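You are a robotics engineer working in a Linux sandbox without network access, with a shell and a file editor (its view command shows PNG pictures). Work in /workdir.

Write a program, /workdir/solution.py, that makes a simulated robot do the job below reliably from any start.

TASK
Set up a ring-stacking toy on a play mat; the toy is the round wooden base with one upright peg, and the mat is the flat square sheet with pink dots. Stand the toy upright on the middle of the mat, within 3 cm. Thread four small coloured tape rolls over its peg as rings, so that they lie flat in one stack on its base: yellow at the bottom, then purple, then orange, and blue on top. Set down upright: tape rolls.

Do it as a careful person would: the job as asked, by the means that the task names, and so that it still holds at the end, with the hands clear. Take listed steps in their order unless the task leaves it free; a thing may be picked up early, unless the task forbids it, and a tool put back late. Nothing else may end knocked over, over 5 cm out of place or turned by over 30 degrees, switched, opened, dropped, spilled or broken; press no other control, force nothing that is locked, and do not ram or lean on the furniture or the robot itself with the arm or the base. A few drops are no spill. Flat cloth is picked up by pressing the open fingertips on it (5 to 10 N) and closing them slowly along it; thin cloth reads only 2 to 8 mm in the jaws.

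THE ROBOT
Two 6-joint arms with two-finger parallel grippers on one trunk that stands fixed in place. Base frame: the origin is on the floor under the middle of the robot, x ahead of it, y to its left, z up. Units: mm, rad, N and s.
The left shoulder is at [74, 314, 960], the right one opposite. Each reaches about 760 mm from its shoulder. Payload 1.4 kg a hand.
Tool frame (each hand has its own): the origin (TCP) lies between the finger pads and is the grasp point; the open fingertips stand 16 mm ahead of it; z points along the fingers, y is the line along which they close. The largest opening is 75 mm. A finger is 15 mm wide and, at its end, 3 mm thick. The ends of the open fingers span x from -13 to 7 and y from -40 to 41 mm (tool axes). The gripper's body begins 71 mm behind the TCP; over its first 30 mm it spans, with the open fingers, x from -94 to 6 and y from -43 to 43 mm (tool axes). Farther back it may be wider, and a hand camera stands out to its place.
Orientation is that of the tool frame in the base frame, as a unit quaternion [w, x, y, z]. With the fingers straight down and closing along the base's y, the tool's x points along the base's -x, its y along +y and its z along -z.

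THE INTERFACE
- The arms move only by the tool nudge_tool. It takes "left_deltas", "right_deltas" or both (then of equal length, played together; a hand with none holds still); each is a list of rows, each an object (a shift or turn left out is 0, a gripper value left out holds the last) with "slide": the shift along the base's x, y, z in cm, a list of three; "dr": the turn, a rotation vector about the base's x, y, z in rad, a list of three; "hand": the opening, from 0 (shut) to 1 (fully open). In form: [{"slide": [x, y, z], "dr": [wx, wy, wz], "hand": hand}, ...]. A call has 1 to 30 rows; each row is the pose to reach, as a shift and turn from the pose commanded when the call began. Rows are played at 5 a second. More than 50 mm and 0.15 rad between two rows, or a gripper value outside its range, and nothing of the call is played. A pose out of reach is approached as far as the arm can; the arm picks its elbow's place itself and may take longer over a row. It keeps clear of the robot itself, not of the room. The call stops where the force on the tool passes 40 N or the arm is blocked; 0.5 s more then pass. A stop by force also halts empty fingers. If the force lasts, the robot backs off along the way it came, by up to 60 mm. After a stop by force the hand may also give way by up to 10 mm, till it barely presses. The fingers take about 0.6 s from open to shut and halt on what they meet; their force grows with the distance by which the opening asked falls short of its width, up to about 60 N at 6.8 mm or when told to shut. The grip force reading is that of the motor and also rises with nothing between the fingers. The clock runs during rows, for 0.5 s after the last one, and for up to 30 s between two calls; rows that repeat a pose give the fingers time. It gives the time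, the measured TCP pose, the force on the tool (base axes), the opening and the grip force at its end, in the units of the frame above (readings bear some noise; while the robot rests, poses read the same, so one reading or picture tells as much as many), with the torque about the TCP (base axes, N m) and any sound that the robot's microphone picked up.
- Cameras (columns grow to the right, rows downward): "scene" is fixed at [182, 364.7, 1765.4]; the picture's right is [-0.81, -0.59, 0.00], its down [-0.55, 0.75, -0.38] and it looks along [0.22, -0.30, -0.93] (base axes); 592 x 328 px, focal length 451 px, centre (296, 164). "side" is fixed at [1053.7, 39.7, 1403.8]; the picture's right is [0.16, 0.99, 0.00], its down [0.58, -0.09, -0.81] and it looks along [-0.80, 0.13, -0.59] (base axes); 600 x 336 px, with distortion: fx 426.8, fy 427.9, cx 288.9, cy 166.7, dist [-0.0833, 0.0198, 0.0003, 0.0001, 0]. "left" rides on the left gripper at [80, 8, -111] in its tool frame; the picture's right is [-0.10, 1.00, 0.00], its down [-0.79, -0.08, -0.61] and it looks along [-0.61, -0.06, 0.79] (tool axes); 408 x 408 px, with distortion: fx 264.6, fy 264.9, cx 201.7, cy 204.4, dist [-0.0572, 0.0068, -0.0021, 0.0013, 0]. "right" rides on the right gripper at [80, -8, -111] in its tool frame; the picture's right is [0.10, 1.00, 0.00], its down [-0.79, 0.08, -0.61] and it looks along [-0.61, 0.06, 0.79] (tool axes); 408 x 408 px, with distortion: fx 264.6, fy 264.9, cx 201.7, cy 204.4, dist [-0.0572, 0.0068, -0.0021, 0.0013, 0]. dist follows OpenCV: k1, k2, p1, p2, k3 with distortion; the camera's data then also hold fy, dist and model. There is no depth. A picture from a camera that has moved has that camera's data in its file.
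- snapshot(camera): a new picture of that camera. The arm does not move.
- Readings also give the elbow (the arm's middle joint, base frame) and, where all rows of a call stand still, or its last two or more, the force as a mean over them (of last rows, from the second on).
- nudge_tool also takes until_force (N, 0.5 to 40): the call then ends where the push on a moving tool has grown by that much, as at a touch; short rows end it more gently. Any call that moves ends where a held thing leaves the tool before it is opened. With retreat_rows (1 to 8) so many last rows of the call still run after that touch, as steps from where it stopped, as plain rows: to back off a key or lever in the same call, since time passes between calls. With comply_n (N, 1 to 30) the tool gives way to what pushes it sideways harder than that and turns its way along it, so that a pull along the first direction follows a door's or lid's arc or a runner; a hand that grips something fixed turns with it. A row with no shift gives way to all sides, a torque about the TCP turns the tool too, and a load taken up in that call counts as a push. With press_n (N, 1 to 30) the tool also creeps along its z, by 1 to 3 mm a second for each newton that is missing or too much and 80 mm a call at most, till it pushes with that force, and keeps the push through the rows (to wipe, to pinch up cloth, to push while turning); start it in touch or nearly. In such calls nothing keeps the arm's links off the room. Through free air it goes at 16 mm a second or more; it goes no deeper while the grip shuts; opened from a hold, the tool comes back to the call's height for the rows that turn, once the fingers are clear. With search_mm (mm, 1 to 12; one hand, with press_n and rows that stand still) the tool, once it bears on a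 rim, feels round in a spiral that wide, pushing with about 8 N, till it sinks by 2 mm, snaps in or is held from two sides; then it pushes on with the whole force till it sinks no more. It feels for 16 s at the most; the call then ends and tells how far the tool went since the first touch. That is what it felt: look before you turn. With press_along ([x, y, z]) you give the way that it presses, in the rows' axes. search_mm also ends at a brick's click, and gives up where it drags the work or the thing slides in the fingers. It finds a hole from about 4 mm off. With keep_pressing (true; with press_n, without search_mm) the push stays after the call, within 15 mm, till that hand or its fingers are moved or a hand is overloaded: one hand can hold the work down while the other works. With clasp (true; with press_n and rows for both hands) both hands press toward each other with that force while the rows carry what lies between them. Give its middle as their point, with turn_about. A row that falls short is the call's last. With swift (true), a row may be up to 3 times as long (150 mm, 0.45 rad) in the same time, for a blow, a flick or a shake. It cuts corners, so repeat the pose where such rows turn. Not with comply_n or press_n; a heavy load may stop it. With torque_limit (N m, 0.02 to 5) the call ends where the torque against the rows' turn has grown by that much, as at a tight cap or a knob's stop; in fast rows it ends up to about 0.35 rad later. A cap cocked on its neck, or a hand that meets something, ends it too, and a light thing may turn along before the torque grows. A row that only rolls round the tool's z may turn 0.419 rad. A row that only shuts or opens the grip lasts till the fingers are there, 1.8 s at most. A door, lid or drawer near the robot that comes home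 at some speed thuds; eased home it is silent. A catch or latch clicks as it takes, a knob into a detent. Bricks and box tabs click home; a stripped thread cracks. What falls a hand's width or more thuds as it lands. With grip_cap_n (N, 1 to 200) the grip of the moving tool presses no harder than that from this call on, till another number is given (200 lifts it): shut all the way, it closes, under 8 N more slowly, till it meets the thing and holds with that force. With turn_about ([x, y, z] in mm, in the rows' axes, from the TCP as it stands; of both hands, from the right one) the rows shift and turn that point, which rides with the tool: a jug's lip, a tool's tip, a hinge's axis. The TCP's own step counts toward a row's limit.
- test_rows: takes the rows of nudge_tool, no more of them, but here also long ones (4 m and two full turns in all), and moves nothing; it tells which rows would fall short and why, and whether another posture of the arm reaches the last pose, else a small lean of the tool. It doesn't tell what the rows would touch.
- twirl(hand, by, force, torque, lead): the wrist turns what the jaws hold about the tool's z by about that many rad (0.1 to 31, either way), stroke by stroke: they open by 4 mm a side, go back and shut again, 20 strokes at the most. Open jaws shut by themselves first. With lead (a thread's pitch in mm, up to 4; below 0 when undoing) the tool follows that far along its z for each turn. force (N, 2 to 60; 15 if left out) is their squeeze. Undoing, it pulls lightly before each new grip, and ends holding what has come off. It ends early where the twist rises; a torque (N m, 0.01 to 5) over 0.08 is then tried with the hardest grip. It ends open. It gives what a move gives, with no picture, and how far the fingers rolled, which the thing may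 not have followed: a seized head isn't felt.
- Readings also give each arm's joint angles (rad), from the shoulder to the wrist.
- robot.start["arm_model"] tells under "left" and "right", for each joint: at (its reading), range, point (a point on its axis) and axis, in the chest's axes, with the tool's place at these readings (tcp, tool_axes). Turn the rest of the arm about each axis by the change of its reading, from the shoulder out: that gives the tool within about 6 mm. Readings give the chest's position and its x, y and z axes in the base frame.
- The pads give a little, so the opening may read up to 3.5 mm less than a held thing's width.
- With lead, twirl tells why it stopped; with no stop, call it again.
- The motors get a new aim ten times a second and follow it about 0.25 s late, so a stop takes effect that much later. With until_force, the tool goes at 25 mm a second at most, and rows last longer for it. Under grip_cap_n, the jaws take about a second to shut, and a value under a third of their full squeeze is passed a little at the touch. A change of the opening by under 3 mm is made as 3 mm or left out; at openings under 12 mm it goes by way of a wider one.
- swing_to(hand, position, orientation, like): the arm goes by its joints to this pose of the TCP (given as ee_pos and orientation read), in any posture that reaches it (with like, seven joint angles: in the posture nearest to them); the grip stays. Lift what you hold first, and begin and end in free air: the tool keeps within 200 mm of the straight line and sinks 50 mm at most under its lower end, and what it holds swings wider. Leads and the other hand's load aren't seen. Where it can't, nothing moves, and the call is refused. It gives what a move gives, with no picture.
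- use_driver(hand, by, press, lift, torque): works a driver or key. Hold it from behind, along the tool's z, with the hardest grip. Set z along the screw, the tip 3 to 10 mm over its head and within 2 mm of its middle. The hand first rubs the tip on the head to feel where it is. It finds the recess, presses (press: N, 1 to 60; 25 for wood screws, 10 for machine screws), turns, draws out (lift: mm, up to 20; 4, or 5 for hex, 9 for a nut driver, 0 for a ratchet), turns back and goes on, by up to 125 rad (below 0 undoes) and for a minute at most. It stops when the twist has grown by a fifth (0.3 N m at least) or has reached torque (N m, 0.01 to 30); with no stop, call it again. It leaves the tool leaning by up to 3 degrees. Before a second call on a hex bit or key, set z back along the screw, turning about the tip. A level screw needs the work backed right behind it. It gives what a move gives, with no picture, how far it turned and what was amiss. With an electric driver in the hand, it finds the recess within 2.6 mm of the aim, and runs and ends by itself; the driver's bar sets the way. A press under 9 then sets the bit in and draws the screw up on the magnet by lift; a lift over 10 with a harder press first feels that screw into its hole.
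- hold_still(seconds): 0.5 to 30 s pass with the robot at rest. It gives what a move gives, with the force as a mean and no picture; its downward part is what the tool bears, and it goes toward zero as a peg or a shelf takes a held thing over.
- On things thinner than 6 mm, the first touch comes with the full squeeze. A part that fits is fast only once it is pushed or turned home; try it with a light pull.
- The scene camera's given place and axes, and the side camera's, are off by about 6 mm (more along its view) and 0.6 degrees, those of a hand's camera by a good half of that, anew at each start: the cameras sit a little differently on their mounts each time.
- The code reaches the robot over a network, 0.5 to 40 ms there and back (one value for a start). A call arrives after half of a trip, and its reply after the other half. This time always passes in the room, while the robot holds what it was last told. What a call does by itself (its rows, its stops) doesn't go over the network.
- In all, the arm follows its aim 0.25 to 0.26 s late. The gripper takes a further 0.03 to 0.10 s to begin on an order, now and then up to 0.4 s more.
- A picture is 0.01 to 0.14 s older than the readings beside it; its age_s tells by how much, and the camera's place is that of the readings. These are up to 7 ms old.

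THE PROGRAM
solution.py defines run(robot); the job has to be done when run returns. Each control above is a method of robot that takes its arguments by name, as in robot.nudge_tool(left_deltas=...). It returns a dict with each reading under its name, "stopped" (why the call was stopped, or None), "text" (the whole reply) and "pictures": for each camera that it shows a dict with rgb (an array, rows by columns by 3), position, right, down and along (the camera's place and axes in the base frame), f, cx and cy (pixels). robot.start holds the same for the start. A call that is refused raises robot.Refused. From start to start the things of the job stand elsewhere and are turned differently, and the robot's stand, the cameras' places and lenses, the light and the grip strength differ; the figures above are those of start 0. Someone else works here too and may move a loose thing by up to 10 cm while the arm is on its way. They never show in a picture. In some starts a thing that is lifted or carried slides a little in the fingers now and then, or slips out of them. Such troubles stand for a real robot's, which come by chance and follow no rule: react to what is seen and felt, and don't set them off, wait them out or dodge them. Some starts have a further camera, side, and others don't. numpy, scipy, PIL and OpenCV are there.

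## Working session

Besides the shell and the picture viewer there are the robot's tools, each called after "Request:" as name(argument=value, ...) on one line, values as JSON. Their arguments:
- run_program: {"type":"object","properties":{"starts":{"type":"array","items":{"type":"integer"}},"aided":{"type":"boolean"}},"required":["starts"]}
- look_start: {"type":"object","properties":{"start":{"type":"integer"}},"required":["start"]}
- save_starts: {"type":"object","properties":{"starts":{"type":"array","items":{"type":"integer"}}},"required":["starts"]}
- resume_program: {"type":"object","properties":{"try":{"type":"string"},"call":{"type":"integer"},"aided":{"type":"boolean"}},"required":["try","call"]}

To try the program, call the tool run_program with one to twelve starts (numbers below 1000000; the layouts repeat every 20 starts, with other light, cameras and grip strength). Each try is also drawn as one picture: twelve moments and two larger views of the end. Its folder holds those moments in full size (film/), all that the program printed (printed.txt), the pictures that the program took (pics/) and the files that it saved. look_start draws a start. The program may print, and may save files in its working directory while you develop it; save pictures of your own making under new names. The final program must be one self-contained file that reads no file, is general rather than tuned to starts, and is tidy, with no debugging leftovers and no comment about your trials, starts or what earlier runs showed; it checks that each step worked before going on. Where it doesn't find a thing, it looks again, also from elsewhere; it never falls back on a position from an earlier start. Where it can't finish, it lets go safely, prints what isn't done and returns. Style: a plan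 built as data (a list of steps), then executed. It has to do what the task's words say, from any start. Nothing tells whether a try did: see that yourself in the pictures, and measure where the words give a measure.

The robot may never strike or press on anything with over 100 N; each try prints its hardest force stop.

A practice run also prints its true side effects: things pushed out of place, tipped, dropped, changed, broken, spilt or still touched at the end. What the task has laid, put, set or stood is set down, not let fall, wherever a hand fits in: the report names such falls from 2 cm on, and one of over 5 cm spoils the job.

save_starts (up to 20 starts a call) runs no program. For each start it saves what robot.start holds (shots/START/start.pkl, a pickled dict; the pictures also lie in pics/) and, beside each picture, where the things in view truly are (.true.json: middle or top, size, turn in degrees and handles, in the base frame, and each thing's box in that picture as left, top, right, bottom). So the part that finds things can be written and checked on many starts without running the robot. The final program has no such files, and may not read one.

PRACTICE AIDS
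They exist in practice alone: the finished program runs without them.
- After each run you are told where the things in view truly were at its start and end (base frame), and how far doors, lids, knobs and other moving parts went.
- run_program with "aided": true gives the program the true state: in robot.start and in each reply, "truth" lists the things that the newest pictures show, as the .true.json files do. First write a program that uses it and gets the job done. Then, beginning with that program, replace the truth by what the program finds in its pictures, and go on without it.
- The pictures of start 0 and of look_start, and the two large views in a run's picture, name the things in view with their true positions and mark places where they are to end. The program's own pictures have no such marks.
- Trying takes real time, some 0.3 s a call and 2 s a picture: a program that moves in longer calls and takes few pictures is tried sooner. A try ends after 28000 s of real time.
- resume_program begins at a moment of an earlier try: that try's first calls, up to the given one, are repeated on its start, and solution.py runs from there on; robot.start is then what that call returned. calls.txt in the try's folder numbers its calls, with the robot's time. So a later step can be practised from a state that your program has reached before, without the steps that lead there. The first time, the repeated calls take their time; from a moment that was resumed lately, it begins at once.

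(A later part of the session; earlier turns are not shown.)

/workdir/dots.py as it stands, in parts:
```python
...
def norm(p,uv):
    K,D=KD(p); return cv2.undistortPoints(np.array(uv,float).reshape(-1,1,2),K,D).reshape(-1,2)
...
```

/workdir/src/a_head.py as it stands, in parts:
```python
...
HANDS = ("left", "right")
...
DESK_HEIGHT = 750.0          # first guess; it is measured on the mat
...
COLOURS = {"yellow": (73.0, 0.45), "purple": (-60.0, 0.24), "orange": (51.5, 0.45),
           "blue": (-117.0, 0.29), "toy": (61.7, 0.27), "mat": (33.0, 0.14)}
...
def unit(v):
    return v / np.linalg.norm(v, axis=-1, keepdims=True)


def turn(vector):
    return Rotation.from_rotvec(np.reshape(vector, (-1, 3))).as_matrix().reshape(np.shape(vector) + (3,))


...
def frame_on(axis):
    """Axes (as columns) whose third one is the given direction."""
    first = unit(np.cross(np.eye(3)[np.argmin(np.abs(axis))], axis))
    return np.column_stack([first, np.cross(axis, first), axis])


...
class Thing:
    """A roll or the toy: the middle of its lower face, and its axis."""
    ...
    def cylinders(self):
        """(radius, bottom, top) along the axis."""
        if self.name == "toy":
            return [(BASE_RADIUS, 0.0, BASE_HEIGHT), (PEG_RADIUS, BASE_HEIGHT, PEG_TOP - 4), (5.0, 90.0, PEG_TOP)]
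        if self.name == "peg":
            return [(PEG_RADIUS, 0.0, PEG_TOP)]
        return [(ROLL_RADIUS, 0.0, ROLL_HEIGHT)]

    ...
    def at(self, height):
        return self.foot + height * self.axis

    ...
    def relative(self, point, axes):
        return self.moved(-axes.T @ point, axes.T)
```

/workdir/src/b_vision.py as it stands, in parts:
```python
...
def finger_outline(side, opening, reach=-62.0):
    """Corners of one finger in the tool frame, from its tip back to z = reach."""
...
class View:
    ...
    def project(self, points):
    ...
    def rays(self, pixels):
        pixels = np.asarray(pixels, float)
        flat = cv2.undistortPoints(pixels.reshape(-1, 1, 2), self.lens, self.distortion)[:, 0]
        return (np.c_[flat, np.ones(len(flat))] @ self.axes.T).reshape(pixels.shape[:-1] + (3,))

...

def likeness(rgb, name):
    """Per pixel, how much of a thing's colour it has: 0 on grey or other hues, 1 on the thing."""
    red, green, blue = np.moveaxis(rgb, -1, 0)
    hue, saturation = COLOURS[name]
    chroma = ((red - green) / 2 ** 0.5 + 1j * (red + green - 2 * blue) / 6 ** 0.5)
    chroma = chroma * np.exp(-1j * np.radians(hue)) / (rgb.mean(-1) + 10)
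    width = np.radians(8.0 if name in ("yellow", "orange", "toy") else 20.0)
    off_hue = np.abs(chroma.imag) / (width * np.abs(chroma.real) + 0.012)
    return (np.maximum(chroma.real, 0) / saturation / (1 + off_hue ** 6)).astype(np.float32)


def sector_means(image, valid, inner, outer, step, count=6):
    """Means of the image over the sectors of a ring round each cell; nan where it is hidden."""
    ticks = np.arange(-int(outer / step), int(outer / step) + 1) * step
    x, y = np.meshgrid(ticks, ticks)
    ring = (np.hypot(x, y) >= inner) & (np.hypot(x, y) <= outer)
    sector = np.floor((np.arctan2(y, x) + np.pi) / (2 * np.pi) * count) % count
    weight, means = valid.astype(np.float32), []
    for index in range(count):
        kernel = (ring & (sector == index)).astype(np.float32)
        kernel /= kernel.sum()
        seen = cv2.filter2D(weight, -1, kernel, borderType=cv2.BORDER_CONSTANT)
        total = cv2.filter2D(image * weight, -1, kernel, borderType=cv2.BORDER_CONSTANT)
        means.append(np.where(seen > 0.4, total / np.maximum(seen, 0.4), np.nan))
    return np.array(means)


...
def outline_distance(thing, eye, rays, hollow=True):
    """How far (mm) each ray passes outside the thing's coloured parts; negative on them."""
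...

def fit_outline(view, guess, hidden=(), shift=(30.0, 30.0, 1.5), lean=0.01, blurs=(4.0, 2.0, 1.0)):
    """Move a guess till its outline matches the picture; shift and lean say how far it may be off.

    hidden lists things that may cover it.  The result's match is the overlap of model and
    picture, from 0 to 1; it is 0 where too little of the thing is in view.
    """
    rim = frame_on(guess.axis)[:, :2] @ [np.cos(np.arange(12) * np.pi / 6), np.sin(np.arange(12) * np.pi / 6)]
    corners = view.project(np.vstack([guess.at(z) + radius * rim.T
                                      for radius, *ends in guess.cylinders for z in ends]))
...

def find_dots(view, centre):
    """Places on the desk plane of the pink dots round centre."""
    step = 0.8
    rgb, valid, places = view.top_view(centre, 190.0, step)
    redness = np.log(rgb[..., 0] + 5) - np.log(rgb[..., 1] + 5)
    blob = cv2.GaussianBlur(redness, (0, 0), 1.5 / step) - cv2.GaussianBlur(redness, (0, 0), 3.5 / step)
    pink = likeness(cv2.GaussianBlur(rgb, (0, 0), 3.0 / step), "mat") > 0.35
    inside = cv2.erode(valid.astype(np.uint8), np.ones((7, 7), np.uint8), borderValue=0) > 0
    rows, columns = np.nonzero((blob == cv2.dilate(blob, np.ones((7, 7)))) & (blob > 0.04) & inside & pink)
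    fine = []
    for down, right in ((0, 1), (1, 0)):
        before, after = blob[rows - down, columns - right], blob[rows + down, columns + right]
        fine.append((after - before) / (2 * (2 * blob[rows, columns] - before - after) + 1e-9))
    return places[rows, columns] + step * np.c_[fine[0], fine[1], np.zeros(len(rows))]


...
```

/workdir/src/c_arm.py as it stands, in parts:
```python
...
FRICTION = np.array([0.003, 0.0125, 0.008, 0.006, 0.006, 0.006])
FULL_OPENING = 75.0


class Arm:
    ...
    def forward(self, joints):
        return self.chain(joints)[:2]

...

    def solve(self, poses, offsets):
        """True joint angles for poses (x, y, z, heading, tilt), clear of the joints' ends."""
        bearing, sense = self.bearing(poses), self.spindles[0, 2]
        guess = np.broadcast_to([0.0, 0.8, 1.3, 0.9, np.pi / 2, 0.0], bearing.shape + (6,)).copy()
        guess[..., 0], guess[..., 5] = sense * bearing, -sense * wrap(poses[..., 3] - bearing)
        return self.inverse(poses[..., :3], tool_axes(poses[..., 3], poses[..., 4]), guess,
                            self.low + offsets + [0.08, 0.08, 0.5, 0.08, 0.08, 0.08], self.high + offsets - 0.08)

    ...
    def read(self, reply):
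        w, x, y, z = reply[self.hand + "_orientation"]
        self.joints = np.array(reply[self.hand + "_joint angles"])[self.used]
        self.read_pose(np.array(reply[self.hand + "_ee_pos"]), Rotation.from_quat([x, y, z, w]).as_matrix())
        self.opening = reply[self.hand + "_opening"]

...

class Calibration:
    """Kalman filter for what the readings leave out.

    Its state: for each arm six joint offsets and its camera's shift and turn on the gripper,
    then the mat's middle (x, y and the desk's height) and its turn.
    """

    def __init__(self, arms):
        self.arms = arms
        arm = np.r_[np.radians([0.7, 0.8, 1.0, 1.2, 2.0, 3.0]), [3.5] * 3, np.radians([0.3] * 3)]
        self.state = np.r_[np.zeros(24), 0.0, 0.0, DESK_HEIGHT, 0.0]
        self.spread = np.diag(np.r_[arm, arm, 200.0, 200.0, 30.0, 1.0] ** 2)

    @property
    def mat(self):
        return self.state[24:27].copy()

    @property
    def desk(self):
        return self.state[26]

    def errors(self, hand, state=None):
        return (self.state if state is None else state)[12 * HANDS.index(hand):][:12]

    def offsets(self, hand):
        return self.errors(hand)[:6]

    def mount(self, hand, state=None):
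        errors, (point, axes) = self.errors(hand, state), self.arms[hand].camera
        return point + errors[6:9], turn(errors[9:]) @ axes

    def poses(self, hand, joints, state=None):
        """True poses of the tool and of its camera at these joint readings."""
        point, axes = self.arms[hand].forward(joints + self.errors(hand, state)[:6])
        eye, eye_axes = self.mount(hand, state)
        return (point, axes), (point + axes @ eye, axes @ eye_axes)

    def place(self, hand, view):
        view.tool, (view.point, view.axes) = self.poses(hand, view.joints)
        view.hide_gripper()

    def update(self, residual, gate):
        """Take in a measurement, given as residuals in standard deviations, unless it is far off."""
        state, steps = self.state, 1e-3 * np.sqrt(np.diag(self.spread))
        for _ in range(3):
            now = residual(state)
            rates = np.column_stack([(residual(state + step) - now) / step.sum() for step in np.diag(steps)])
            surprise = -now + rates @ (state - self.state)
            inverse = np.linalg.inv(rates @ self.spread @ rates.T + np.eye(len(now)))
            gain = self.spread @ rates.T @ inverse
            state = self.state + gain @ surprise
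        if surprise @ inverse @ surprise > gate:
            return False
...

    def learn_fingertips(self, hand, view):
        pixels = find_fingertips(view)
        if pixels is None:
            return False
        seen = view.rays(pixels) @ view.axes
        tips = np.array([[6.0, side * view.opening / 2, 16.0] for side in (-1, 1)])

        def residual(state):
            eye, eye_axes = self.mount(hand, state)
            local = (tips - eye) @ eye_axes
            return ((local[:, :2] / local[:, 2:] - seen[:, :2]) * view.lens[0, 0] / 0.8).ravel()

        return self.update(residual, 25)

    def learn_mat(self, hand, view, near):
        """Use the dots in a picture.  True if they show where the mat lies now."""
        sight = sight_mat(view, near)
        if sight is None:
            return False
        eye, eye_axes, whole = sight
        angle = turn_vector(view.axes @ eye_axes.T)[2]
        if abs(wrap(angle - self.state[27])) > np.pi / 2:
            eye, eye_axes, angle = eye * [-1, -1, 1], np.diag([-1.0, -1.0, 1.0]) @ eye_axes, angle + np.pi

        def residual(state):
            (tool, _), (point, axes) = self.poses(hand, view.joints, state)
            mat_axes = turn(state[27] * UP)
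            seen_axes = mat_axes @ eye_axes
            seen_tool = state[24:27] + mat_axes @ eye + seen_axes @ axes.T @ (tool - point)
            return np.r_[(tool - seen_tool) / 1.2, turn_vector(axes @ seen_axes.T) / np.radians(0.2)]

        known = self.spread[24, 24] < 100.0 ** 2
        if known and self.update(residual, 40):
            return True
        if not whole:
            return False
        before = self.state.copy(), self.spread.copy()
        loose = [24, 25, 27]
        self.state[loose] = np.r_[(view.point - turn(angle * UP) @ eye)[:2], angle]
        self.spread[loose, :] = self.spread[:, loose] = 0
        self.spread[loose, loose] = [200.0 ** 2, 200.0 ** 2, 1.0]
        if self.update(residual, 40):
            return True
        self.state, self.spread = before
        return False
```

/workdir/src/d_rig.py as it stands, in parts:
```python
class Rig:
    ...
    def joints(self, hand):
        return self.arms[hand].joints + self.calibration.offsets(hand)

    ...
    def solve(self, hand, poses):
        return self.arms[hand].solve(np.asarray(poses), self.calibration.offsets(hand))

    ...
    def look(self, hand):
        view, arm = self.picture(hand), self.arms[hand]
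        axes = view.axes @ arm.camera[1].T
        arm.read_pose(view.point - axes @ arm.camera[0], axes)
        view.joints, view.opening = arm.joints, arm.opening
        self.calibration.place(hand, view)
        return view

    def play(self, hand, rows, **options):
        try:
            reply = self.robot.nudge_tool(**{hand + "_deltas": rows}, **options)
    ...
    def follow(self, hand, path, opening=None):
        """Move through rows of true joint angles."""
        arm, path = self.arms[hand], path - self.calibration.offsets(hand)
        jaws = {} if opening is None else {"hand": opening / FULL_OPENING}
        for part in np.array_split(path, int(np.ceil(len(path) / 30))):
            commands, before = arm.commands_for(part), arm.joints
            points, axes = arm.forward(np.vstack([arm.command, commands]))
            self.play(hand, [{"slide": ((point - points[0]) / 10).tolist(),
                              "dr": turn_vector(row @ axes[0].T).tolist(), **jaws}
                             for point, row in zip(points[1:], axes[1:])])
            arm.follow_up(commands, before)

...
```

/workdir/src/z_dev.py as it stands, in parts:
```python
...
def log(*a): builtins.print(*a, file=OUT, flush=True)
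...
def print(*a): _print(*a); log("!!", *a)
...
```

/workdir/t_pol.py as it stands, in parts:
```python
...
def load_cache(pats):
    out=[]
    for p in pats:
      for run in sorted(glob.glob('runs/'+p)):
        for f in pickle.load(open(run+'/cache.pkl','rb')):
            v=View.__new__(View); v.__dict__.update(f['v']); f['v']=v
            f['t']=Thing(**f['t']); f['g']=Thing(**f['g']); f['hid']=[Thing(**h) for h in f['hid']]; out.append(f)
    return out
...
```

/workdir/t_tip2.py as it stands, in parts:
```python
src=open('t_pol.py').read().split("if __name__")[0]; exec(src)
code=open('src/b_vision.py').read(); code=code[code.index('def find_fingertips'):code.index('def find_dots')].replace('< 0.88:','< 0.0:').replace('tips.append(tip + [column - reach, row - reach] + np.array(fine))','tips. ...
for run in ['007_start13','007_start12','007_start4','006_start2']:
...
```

```bash
cd /workdir && python3 - <<'E'
def sub(f,a,b):
    s=open(f).read(); assert s.count(a)==1,(f,a,s.count(a)); open(f,'w').write(s.replace(a,b))
def between(f,a,b,new):
    s=open(f).read(); i=s.index(a); j=s.index(b,i) if b else len(s); open(f,'w').write(s[:i]+new+s[j:])
v='src/b_vision.py'
between(v,'def likeness(','def sector_means(','''def tint_of(rgb, name):
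    """Colour without its grey part: the real part is along a thing's hue, the imaginary part across."""
    red, green, blue = np.moveaxis(rgb, -1, 0)
    chroma = (red - green) / 2 ** 0.5 + 1j * (red + green - 2 * blue) / 6 ** 0.5
    return chroma * np.exp(-1j * np.radians(COLOURS[name][0]))


def likeness(rgb, name):
    """Per pixel, how much of a thing's colour it has: 0 on grey or other hues, 1 on the thing."""
    tint = tint_of(rgb, name) / (rgb.mean(-1) + 10)
    width = np.radians(8.0 if name in ("yellow", "orange", "toy") else 20.0)
    off_hue = np.abs(tint.imag) / (width * np.abs(tint.real) + 0.012)
    return (np.maximum(tint.real, 0) / COLOURS[name][1] / (1 + off_hue ** 6)).astype(np.float32)


''')
between(v,'def fit_outline(','def find_dots(','''class OutlineFit:
    """A thing's pose, as a shift and lean from a guess, on its way to matching a picture."""

    def __init__(self, view, guess, hidden, spread):
        self.view, self.guess, self.spread, self.change = view, guess, spread, np.zeros(5)
        self.across = frame_on(guess.axis)[:, :2]
        rim = np.c_[np.cos(np.arange(12) * np.pi / 6), np.sin(np.arange(12) * np.pi / 6)] @ self.across.T
        corners = view.project(np.vstack([guess.at(z) + radius * rim
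                                          for radius, *ends in guess.cylinders for z in ends]))
        self.corner = np.clip(corners.min(0) - 30, 0, np.subtract(view.size, 12)).astype(int)
        (left, top), (right, bottom) = self.corner, np.clip(corners.max(0) + 30, 12, view.size).astype(int)
        self.rays = view.rays(np.dstack(np.meshgrid(np.arange(left, right), np.arange(top, bottom))))
        self.rgb = cv2.GaussianBlur(view.rgb[top:bottom, left:right], (0, 0), 0.65)
        self.usable = view.free[top:bottom, left:right].copy()
        for other in hidden:
            self.usable &= outline_distance(other, view.point, self.rays, hollow=False) > 3.0
        stripe = 1 + 2 * round(2.5 * view.lens[0, 0] / max(np.linalg.norm(guess.middle - view.point), 50))
        self.amount = cv2.morphologyEx(likeness(self.rgb, guess.name), cv2.MORPH_CLOSE,
                                       cv2.getStructuringElement(cv2.MORPH_ELLIPSE, (stripe, stripe)))

    def thing(self, step=0.0):
        change = self.change + step
        axis = unit(self.guess.axis + self.across @ change[3:])
        return Thing(self.guess.name, self.guess.middle + change[:3] - axis * self.guess.cylinders[0][2] / 2, axis)

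    def improve(self, rays, residual):
        """Reduce residuals that depend on how far the rays pass from the outline."""
        def total(step):
            distance = outline_distance(self.thing(step), self.view.point, rays)
            return np.r_[residual(distance), (self.change + step) / self.spread]

        self.change = self.change + least_squares(total, np.zeros(5), x_scale=[3, 3, 3, 0.1, 0.1], max_nfev=8).x

    def coloured(self, distance):
        """The pixels that have the thing's colour, from 0 to 1, judged against the ground round it."""
        ground, inside = (self.amount[self.usable & part] for part in ((distance > 3) & (distance < 10), distance < 0))
        level = np.clip(np.percentile(inside, 80), 0.65, 1.0) if len(inside) else 1.0
        floor = np.clip(np.percentile(ground, 70) / level + 0.1, 0.3, 0.6) if len(ground) else 0.3
        return np.clip((self.amount / level - floor) / (0.47 - 0.4 * floor), 0, 1)

    def follow_colour(self, blur):
        distance = outline_distance(self.thing(), self.view.point, self.rays)
        slope = np.clip(cv2.dilate(np.hypot(*np.gradient(distance)), np.ones((3, 3))), 0.05, 50)
        band = self.usable & (np.abs(distance) < slope * (3 * blur + 2))
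        if band.sum() >= 80:
            seen, weight = (cv2.GaussianBlur((self.usable * image).astype(np.float32), (0, 0), 0.6 * blur)[band]
                            for image in (self.coloured(distance), 1.0))
            scale = slope[band] * blur
            self.improve(self.rays[band], lambda d: (0.5 - 0.5 * np.tanh(d / scale) - seen / weight) / blur)

    def follow_edges(self, reach):
        """Draw the outline to the sharpest fall of the thing's colour within reach pixels of it."""
        distance = outline_distance(self.thing(), self.view.point, self.rays)
        outward = np.dstack(np.gradient(distance)[::-1])
        slope = np.linalg.norm(outward, axis=-1)
        inner = cv2.erode(self.usable.astype(np.uint8), np.ones((3, 3), np.uint8), borderValue=0) > 0
        on = inner & (np.abs(distance) < 0.5 * slope) & (slope > 0.05)
        if on.sum() < 30:
            return
        outward, slope = unit(outward[on]), slope[on]
        line = np.argwhere(on)[:, ::-1] - outward * (distance[on] / slope)[:, None]
        offsets = np.arange(-reach - 1, reach + 1.01, 0.5)
        samples = (line[:, None] + offsets[:, None] * outward[:, None]).astype(np.float32)
        profile = cv2.remap(self.rgb, samples, None, cv2.INTER_CUBIC, borderMode=cv2.BORDER_REPLICATE)
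        fall = profile[:, :-2] - profile[:, 2:]
        strength = np.sqrt(np.maximum(tint_of(fall, self.guess.name).real, 0) * np.linalg.norm(fall, axis=-1))
        best = strength[:, 1:-1].argmax(1) + 1
        before, peak, after = (strength[np.arange(len(best)), best + side] for side in (-1, 0, 1))
        weight = np.minimum(peak / (np.median(peak) + 1e-6), 1) * (peak > np.maximum(before, after))
        offset = offsets[best + 1] + 0.5 * np.clip(peak_offset(before, peak, after), -1, 1)
        self.improve(self.view.rays(self.corner + line + offset[:, None] * outward),
                     lambda d: weight * d / slope / (1 + (3 * d / slope / reach) ** 2) ** 0.35)

    def overlap(self):
        distance, solid = (outline_distance(self.thing(), self.view.point, self.rays, hollow) for hollow in (True, False))
        near = self.usable & (solid < 6.0)
        model, picture = (distance < 0) & near, (self.coloured(distance) > 0.5) & near
        return (model & picture).sum() / (model | picture).sum() if model.sum() > max(60, 0.2 * (distance < 0).sum()) else 0.0


def peak_offset(before, peak, after):
    """Where a parabola through three samples has its top, in steps from the middle one."""
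    return (after - before) / (2 * (2 * peak - before - after) + 1e-9)


def fit_outline(view, guess, hidden=(), shift=(15.0, 15.0, 3.0), lean=0.004):
    """Move a guess till its outline matches the picture; shift and lean say how far it may be off.

    hidden lists things that may cover it.  The result's match is the overlap of model and
    picture, from 0 to 1; it is 0 where too little of the thing is in view.
    """
    fit = OutlineFit(view, guess, hidden, np.r_[shift, lean, lean])
    for blur in (4.0, 2.0, 1.0):
        fit.follow_colour(blur)
    match = fit.overlap()
    if match > 0.5:
        for reach in (4.0, 2.0):
            fit.follow_edges(reach)
    thing = fit.thing()
    thing.match = match
    return thing


def find_fingertip(view, side):
    """Pixel of one fingertip, by matching its outline; None against a dark or busy ground."""
    point, axes = view.tool
    outline = view.project(point + finger_outline(side, view.opening, -10.0) @ axes.T)
    tip = view.project(point + axes @ finger_outline(side, view.opening)[0])
    corner, reach = np.round(tip).astype(int) - [14, 8], 26
    template = np.zeros((26 * 8, 28 * 8), np.float32)
    cv2.fillConvexPoly(template, cv2.convexHull(np.round((outline - corner + 0.5) * 8 - 0.5).astype(np.int32)), -1)
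    template = cv2.GaussianBlur(cv2.resize(template, (28, 26), interpolation=cv2.INTER_AREA), (0, 0), 0.8)
    area = view.rgb[corner[1] - reach:corner[1] + 26 + reach, corner[0] - reach:corner[0] + 28 + reach, 0]
    score = cv2.matchTemplate(np.log(area + 10), template, cv2.TM_CCOEFF_NORMED)
    row, column = np.add(np.unravel_index(score[1:-1, 1:-1].argmax(), (2 * reach - 1,) * 2), 1)
    if score[row, column] < 0.95:
        return None
    return tip + [column - reach + peak_offset(*score[row, column - 1:column + 2]),
                  row - reach + peak_offset(*score[row - 1:row + 2, column])]


''')
sub(v,'''    fine = []
    for down, right in ((0, 1), (1, 0)):
        before, after = blob[rows - down, columns - right], blob[rows + down, columns + right]
        fine.append((after - before) / (2 * (2 * blob[rows, columns] - before - after) + 1e-9))
''','''    fine = [peak_offset(blob[rows - down, columns - right], blob[rows, columns], blob[rows + down, columns + right])
            for down, right in ((0, 1), (1, 0))]
''')
a='src/c_arm.py'
sub(a,'''    def solve(self, poses, offsets):
        """True joint angles for poses (x, y, z, heading, tilt), clear of the joints' ends."""
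        bearing, sense = self.bearing(poses), self.spindles[0, 2]
        guess = np.broadcast_to([0.0, 0.8, 1.3, 0.9, np.pi / 2, 0.0], bearing.shape + (6,)).copy()
''','''    def solve(self, poses, low, high):
        """Joint angles for poses (x, y, z, heading, tilt), clear of these ends and of a straight elbow."""
        bearing, sense = self.bearing(poses), self.spindles[0, 2]
        guess = np.broadcast_to(WORKING_POSTURE, bearing.shape + (6,)).copy()
''')
sub(a,'self.low + offsets + [0.08, 0.08, 0.5, 0.08, 0.08, 0.08], self.high + offsets - 0.08)','low + [0.08, 0.08, 0.5, 0.08, 0.08, 0.08], high - 0.08)')
sub(a,'''FULL_OPENING = 75.0
''','''WORKING_POSTURE = np.array([0.0, 0.8, 1.3, 0.9, np.pi / 2, 0.0])
FULL_OPENING = 75.0
''')
between(a,'class Calibration:','    def place(self','''class Calibration:
    """Kalman filter for what the readings leave out.

    Its state: the mat's middle (x, y and the desk's height) and its turn; then for each arm the
    offsets and the gain errors of its six joints, and its camera's shift and turn on the gripper.
    """

    def __init__(self, arms):
        self.arms = arms
        arm = np.r_[np.radians([0.7, 1.0, 1.2, 1.8, 1.8, 2.5]), [0.015] * 6, [3.5] * 3, np.radians([0.3] * 3)]
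        self.state = np.r_[0.0, 0.0, DESK_HEIGHT, 0.0, np.zeros(36)]
        self.spread = np.diag(np.r_[200.0, 200.0, 30.0, 1.0, arm, arm] ** 2)
        self.tips_seen = {(hand, side): 0 for hand in HANDS for side in (-1, 1)}

    @property
    def mat(self):
        return self.state[:3].copy()

    @property
    def desk(self):
        return self.state[2]

    def errors(self, hand, state=None):
        """Joint offsets, joint gain errors, the camera's shift and the camera's turn."""
        return np.split((self.state if state is None else state)[4 + 18 * HANDS.index(hand):][:18], [6, 12, 15])

    def true_joints(self, hand, readings, state=None):
        offsets, gains, _, _ = self.errors(hand, state)
        return readings + offsets + gains * (readings - WORKING_POSTURE)

    def readings(self, hand, joints):
        offsets, gains, _, _ = self.errors(hand)
        return (joints - offsets + gains * WORKING_POSTURE) / (1 + gains)

    def mount(self, hand, state=None):
        (_, _, shift, twist), (point, axes) = self.errors(hand, state), self.arms[hand].camera
        return point + shift, turn(twist) @ axes

    def poses(self, hand, readings, state=None):
        """True poses of the tool and of its camera at these joint readings."""
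        point, axes = self.arms[hand].forward(self.true_joints(hand, readings, state))
        eye, eye_axes = self.mount(hand, state)
        return (point, axes), (point + axes @ eye, axes @ eye_axes)

''')
between(a,'    def learn_fingertips(','    def learn_mat(','''    def learn_fingertip(self, hand, view, side):
        """Use an open finger's tip in a picture, till it has been seen often enough."""
        pixel = find_fingertip(view, side) if self.tips_seen[hand, side] < 3 else None
        if pixel is None:
            return
        seen, tip = view.rays(pixel) @ view.axes, finger_outline(side, view.opening)[0]

        def residual(state):
            eye, eye_axes = self.mount(hand, state)
            local = (tip - eye) @ eye_axes
            return (local[:2] / local[2] - seen[:2]) * view.lens[0, 0] / 0.8

        self.tips_seen[hand, side] += self.update(residual, 20)
        self.place(hand, view)

''')
s=open(a).read()
for x,y in (('self.state[27]','self.state[3]'),('state[27]','state[3]'),('state[24:27]','state[:3]'),('self.spread[24, 24]','self.spread[0, 0]'),('loose = [24, 25, 27]','loose = [0, 1, 3]')): s=s.replace(x,y)
open(a,'w').write(s)
d='src/d_rig.py'
sub(d,'return self.arms[hand].joints + self.calibration.offsets(hand)','return self.calibration.true_joints(hand, self.arms[hand].joints)')
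sub(d,'''        return self.arms[hand].solve(np.asarray(poses), self.calibration.offsets(hand))''','''        arm = self.arms[hand]
        return arm.solve(np.asarray(poses), *self.calibration.true_joints(hand, np.array([arm.low, arm.high])))''')
sub(d,'''        self.calibration.place(hand, view)
        return view''','''        self.calibration.place(hand, view)
        if view.opening > 60:
            for side in (-1, 1):
                self.calibration.learn_fingertip(hand, view, side)
        return view''')
sub(d,'path - self.calibration.offsets(hand)','self.calibration.readings(hand, path)')
E
cat > t_new.py <<'E'
src=open('t_pol.py').read().split("if __name__")[0]; exec(src)
F=load_cache(['006*','007*']); t0=time.time(); R={}
for f in F[::2]:
    f['v'].rgb=f['v'].rgb.astype(np.float32)
    held=f['v'].opening<50 and f['t'].relative(*f['v'].tool).foot[2]<(40 if f['t'].name!='toy' else 110)
    stack=f['t'].name!='toy' and not held and len(f['hid'])==1 and f['hid'][0].name=='peg'
    kind=('toy' if f['t'].name=='toy' else 'roll')+(' held' if held else ' stack' if stack else '')
    sh,ln=((3,3,3),0.05) if held else ((8,8,.5),0.01) if stack else ((15,15,3),0.004)
    t=fit_outline(f['v'],f['g'],f['hid'],sh,ln)
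    R.setdefault(kind,[]).append(np.r_[f['t'].match,t.match,t.foot-f['t'].foot,np.degrees(t.lean)])
    if t.match<0.75 and f['t'].match>0.75 or np.linalg.norm(t.foot-f['t'].foot)>9: print(f['run'],f['n'],kind,t.name,'%.2f %.2f'%(f['t'].match,t.match),t.foot-f['t'].foot)
np.set_printoptions(precision=2)
for k,D in R.items(): D=np.array(D); print(k,len(D),'mean',D.mean(0),'sd',D.std(0),'min',D.min(0)[:2])
print((time.time()-t0)/len(F)*2)
E
python3 t_new.py
```

```text
006_start0 62 roll orange 0.75 0.79 [-5.8  7.7  7.8]
006_start17 109 roll orange 0.90 0.89 [-7.5 -3.9  4.4]
006_start2 28 toy toy 0.97 0.98 [ 5.  -3.4 -6.8]
006_start3 54 roll orange 0.82 0.84 [-6.3 12.8  6.8]
007_start12 58 roll orange 0.83 0.83 [-7.7  8.1  7.8]
007_start15 37 roll yellow 0.88 0.94 [-4.8  6.9  3.4]
007_start4 38 roll yellow 0.84 0.91 [-11.2   1.4   4.6]
007_start4 49 roll yellow 0.85 0.92 [-10.5   1.4   4.2]
007_start4 60 roll yellow 0.85 0.92 [-10.6   1.5   4.3]
007_start4 71 roll yellow 0.84 0.91 [-11.    1.4   4.4]
007_start4 83 roll yellow 0.84 0.92 [-10.5   1.4   4.3]
007_start6 54 roll blue 0.90 0.92 [-6.4  4.8  5.2]
007_start8 36 roll yellow 0.88 0.92 [-10.    2.5   3.6]
007_start8 58 roll orange 0.76 0.79 [-6.8  8.9  5.2]
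007_start9 92 roll orange 0.79 0.80 [-7.5 -2.1  6.4]
toy 135 mean [ 0.97  0.97 -0.91 -0.18  0.95  0.17] sd [0.02 0.02 0.9  1.03 0.89 0.18] min [0.86 0.86]
toy held 17 mean [ 0.98  0.98 -1.39  0.26  2.11  0.6 ] sd [0.02 0.02 0.96 0.55 1.25 0.31] min [0.93 0.93]
roll 177 mean [ 0.89  0.9  -2.98  0.38  2.65  0.11] sd [0.05 0.05 2.37 2.27 1.47 0.09] min [0.75 0.78]
roll held 102 mean [ 0.91  0.91 -1.26 -0.09  1.17  0.96] sd [0.04 0.04 1.03 1.24 0.59 1.02] min [0.8  0.82]
roll stack 27 mean [ 0.83  0.83 -1.29 -0.19  0.58  0.17] sd [0.08 0.07 1.13 1.34 0.72 0.1 ] min [0.68 0.7 ]
0.08586635860293193
```

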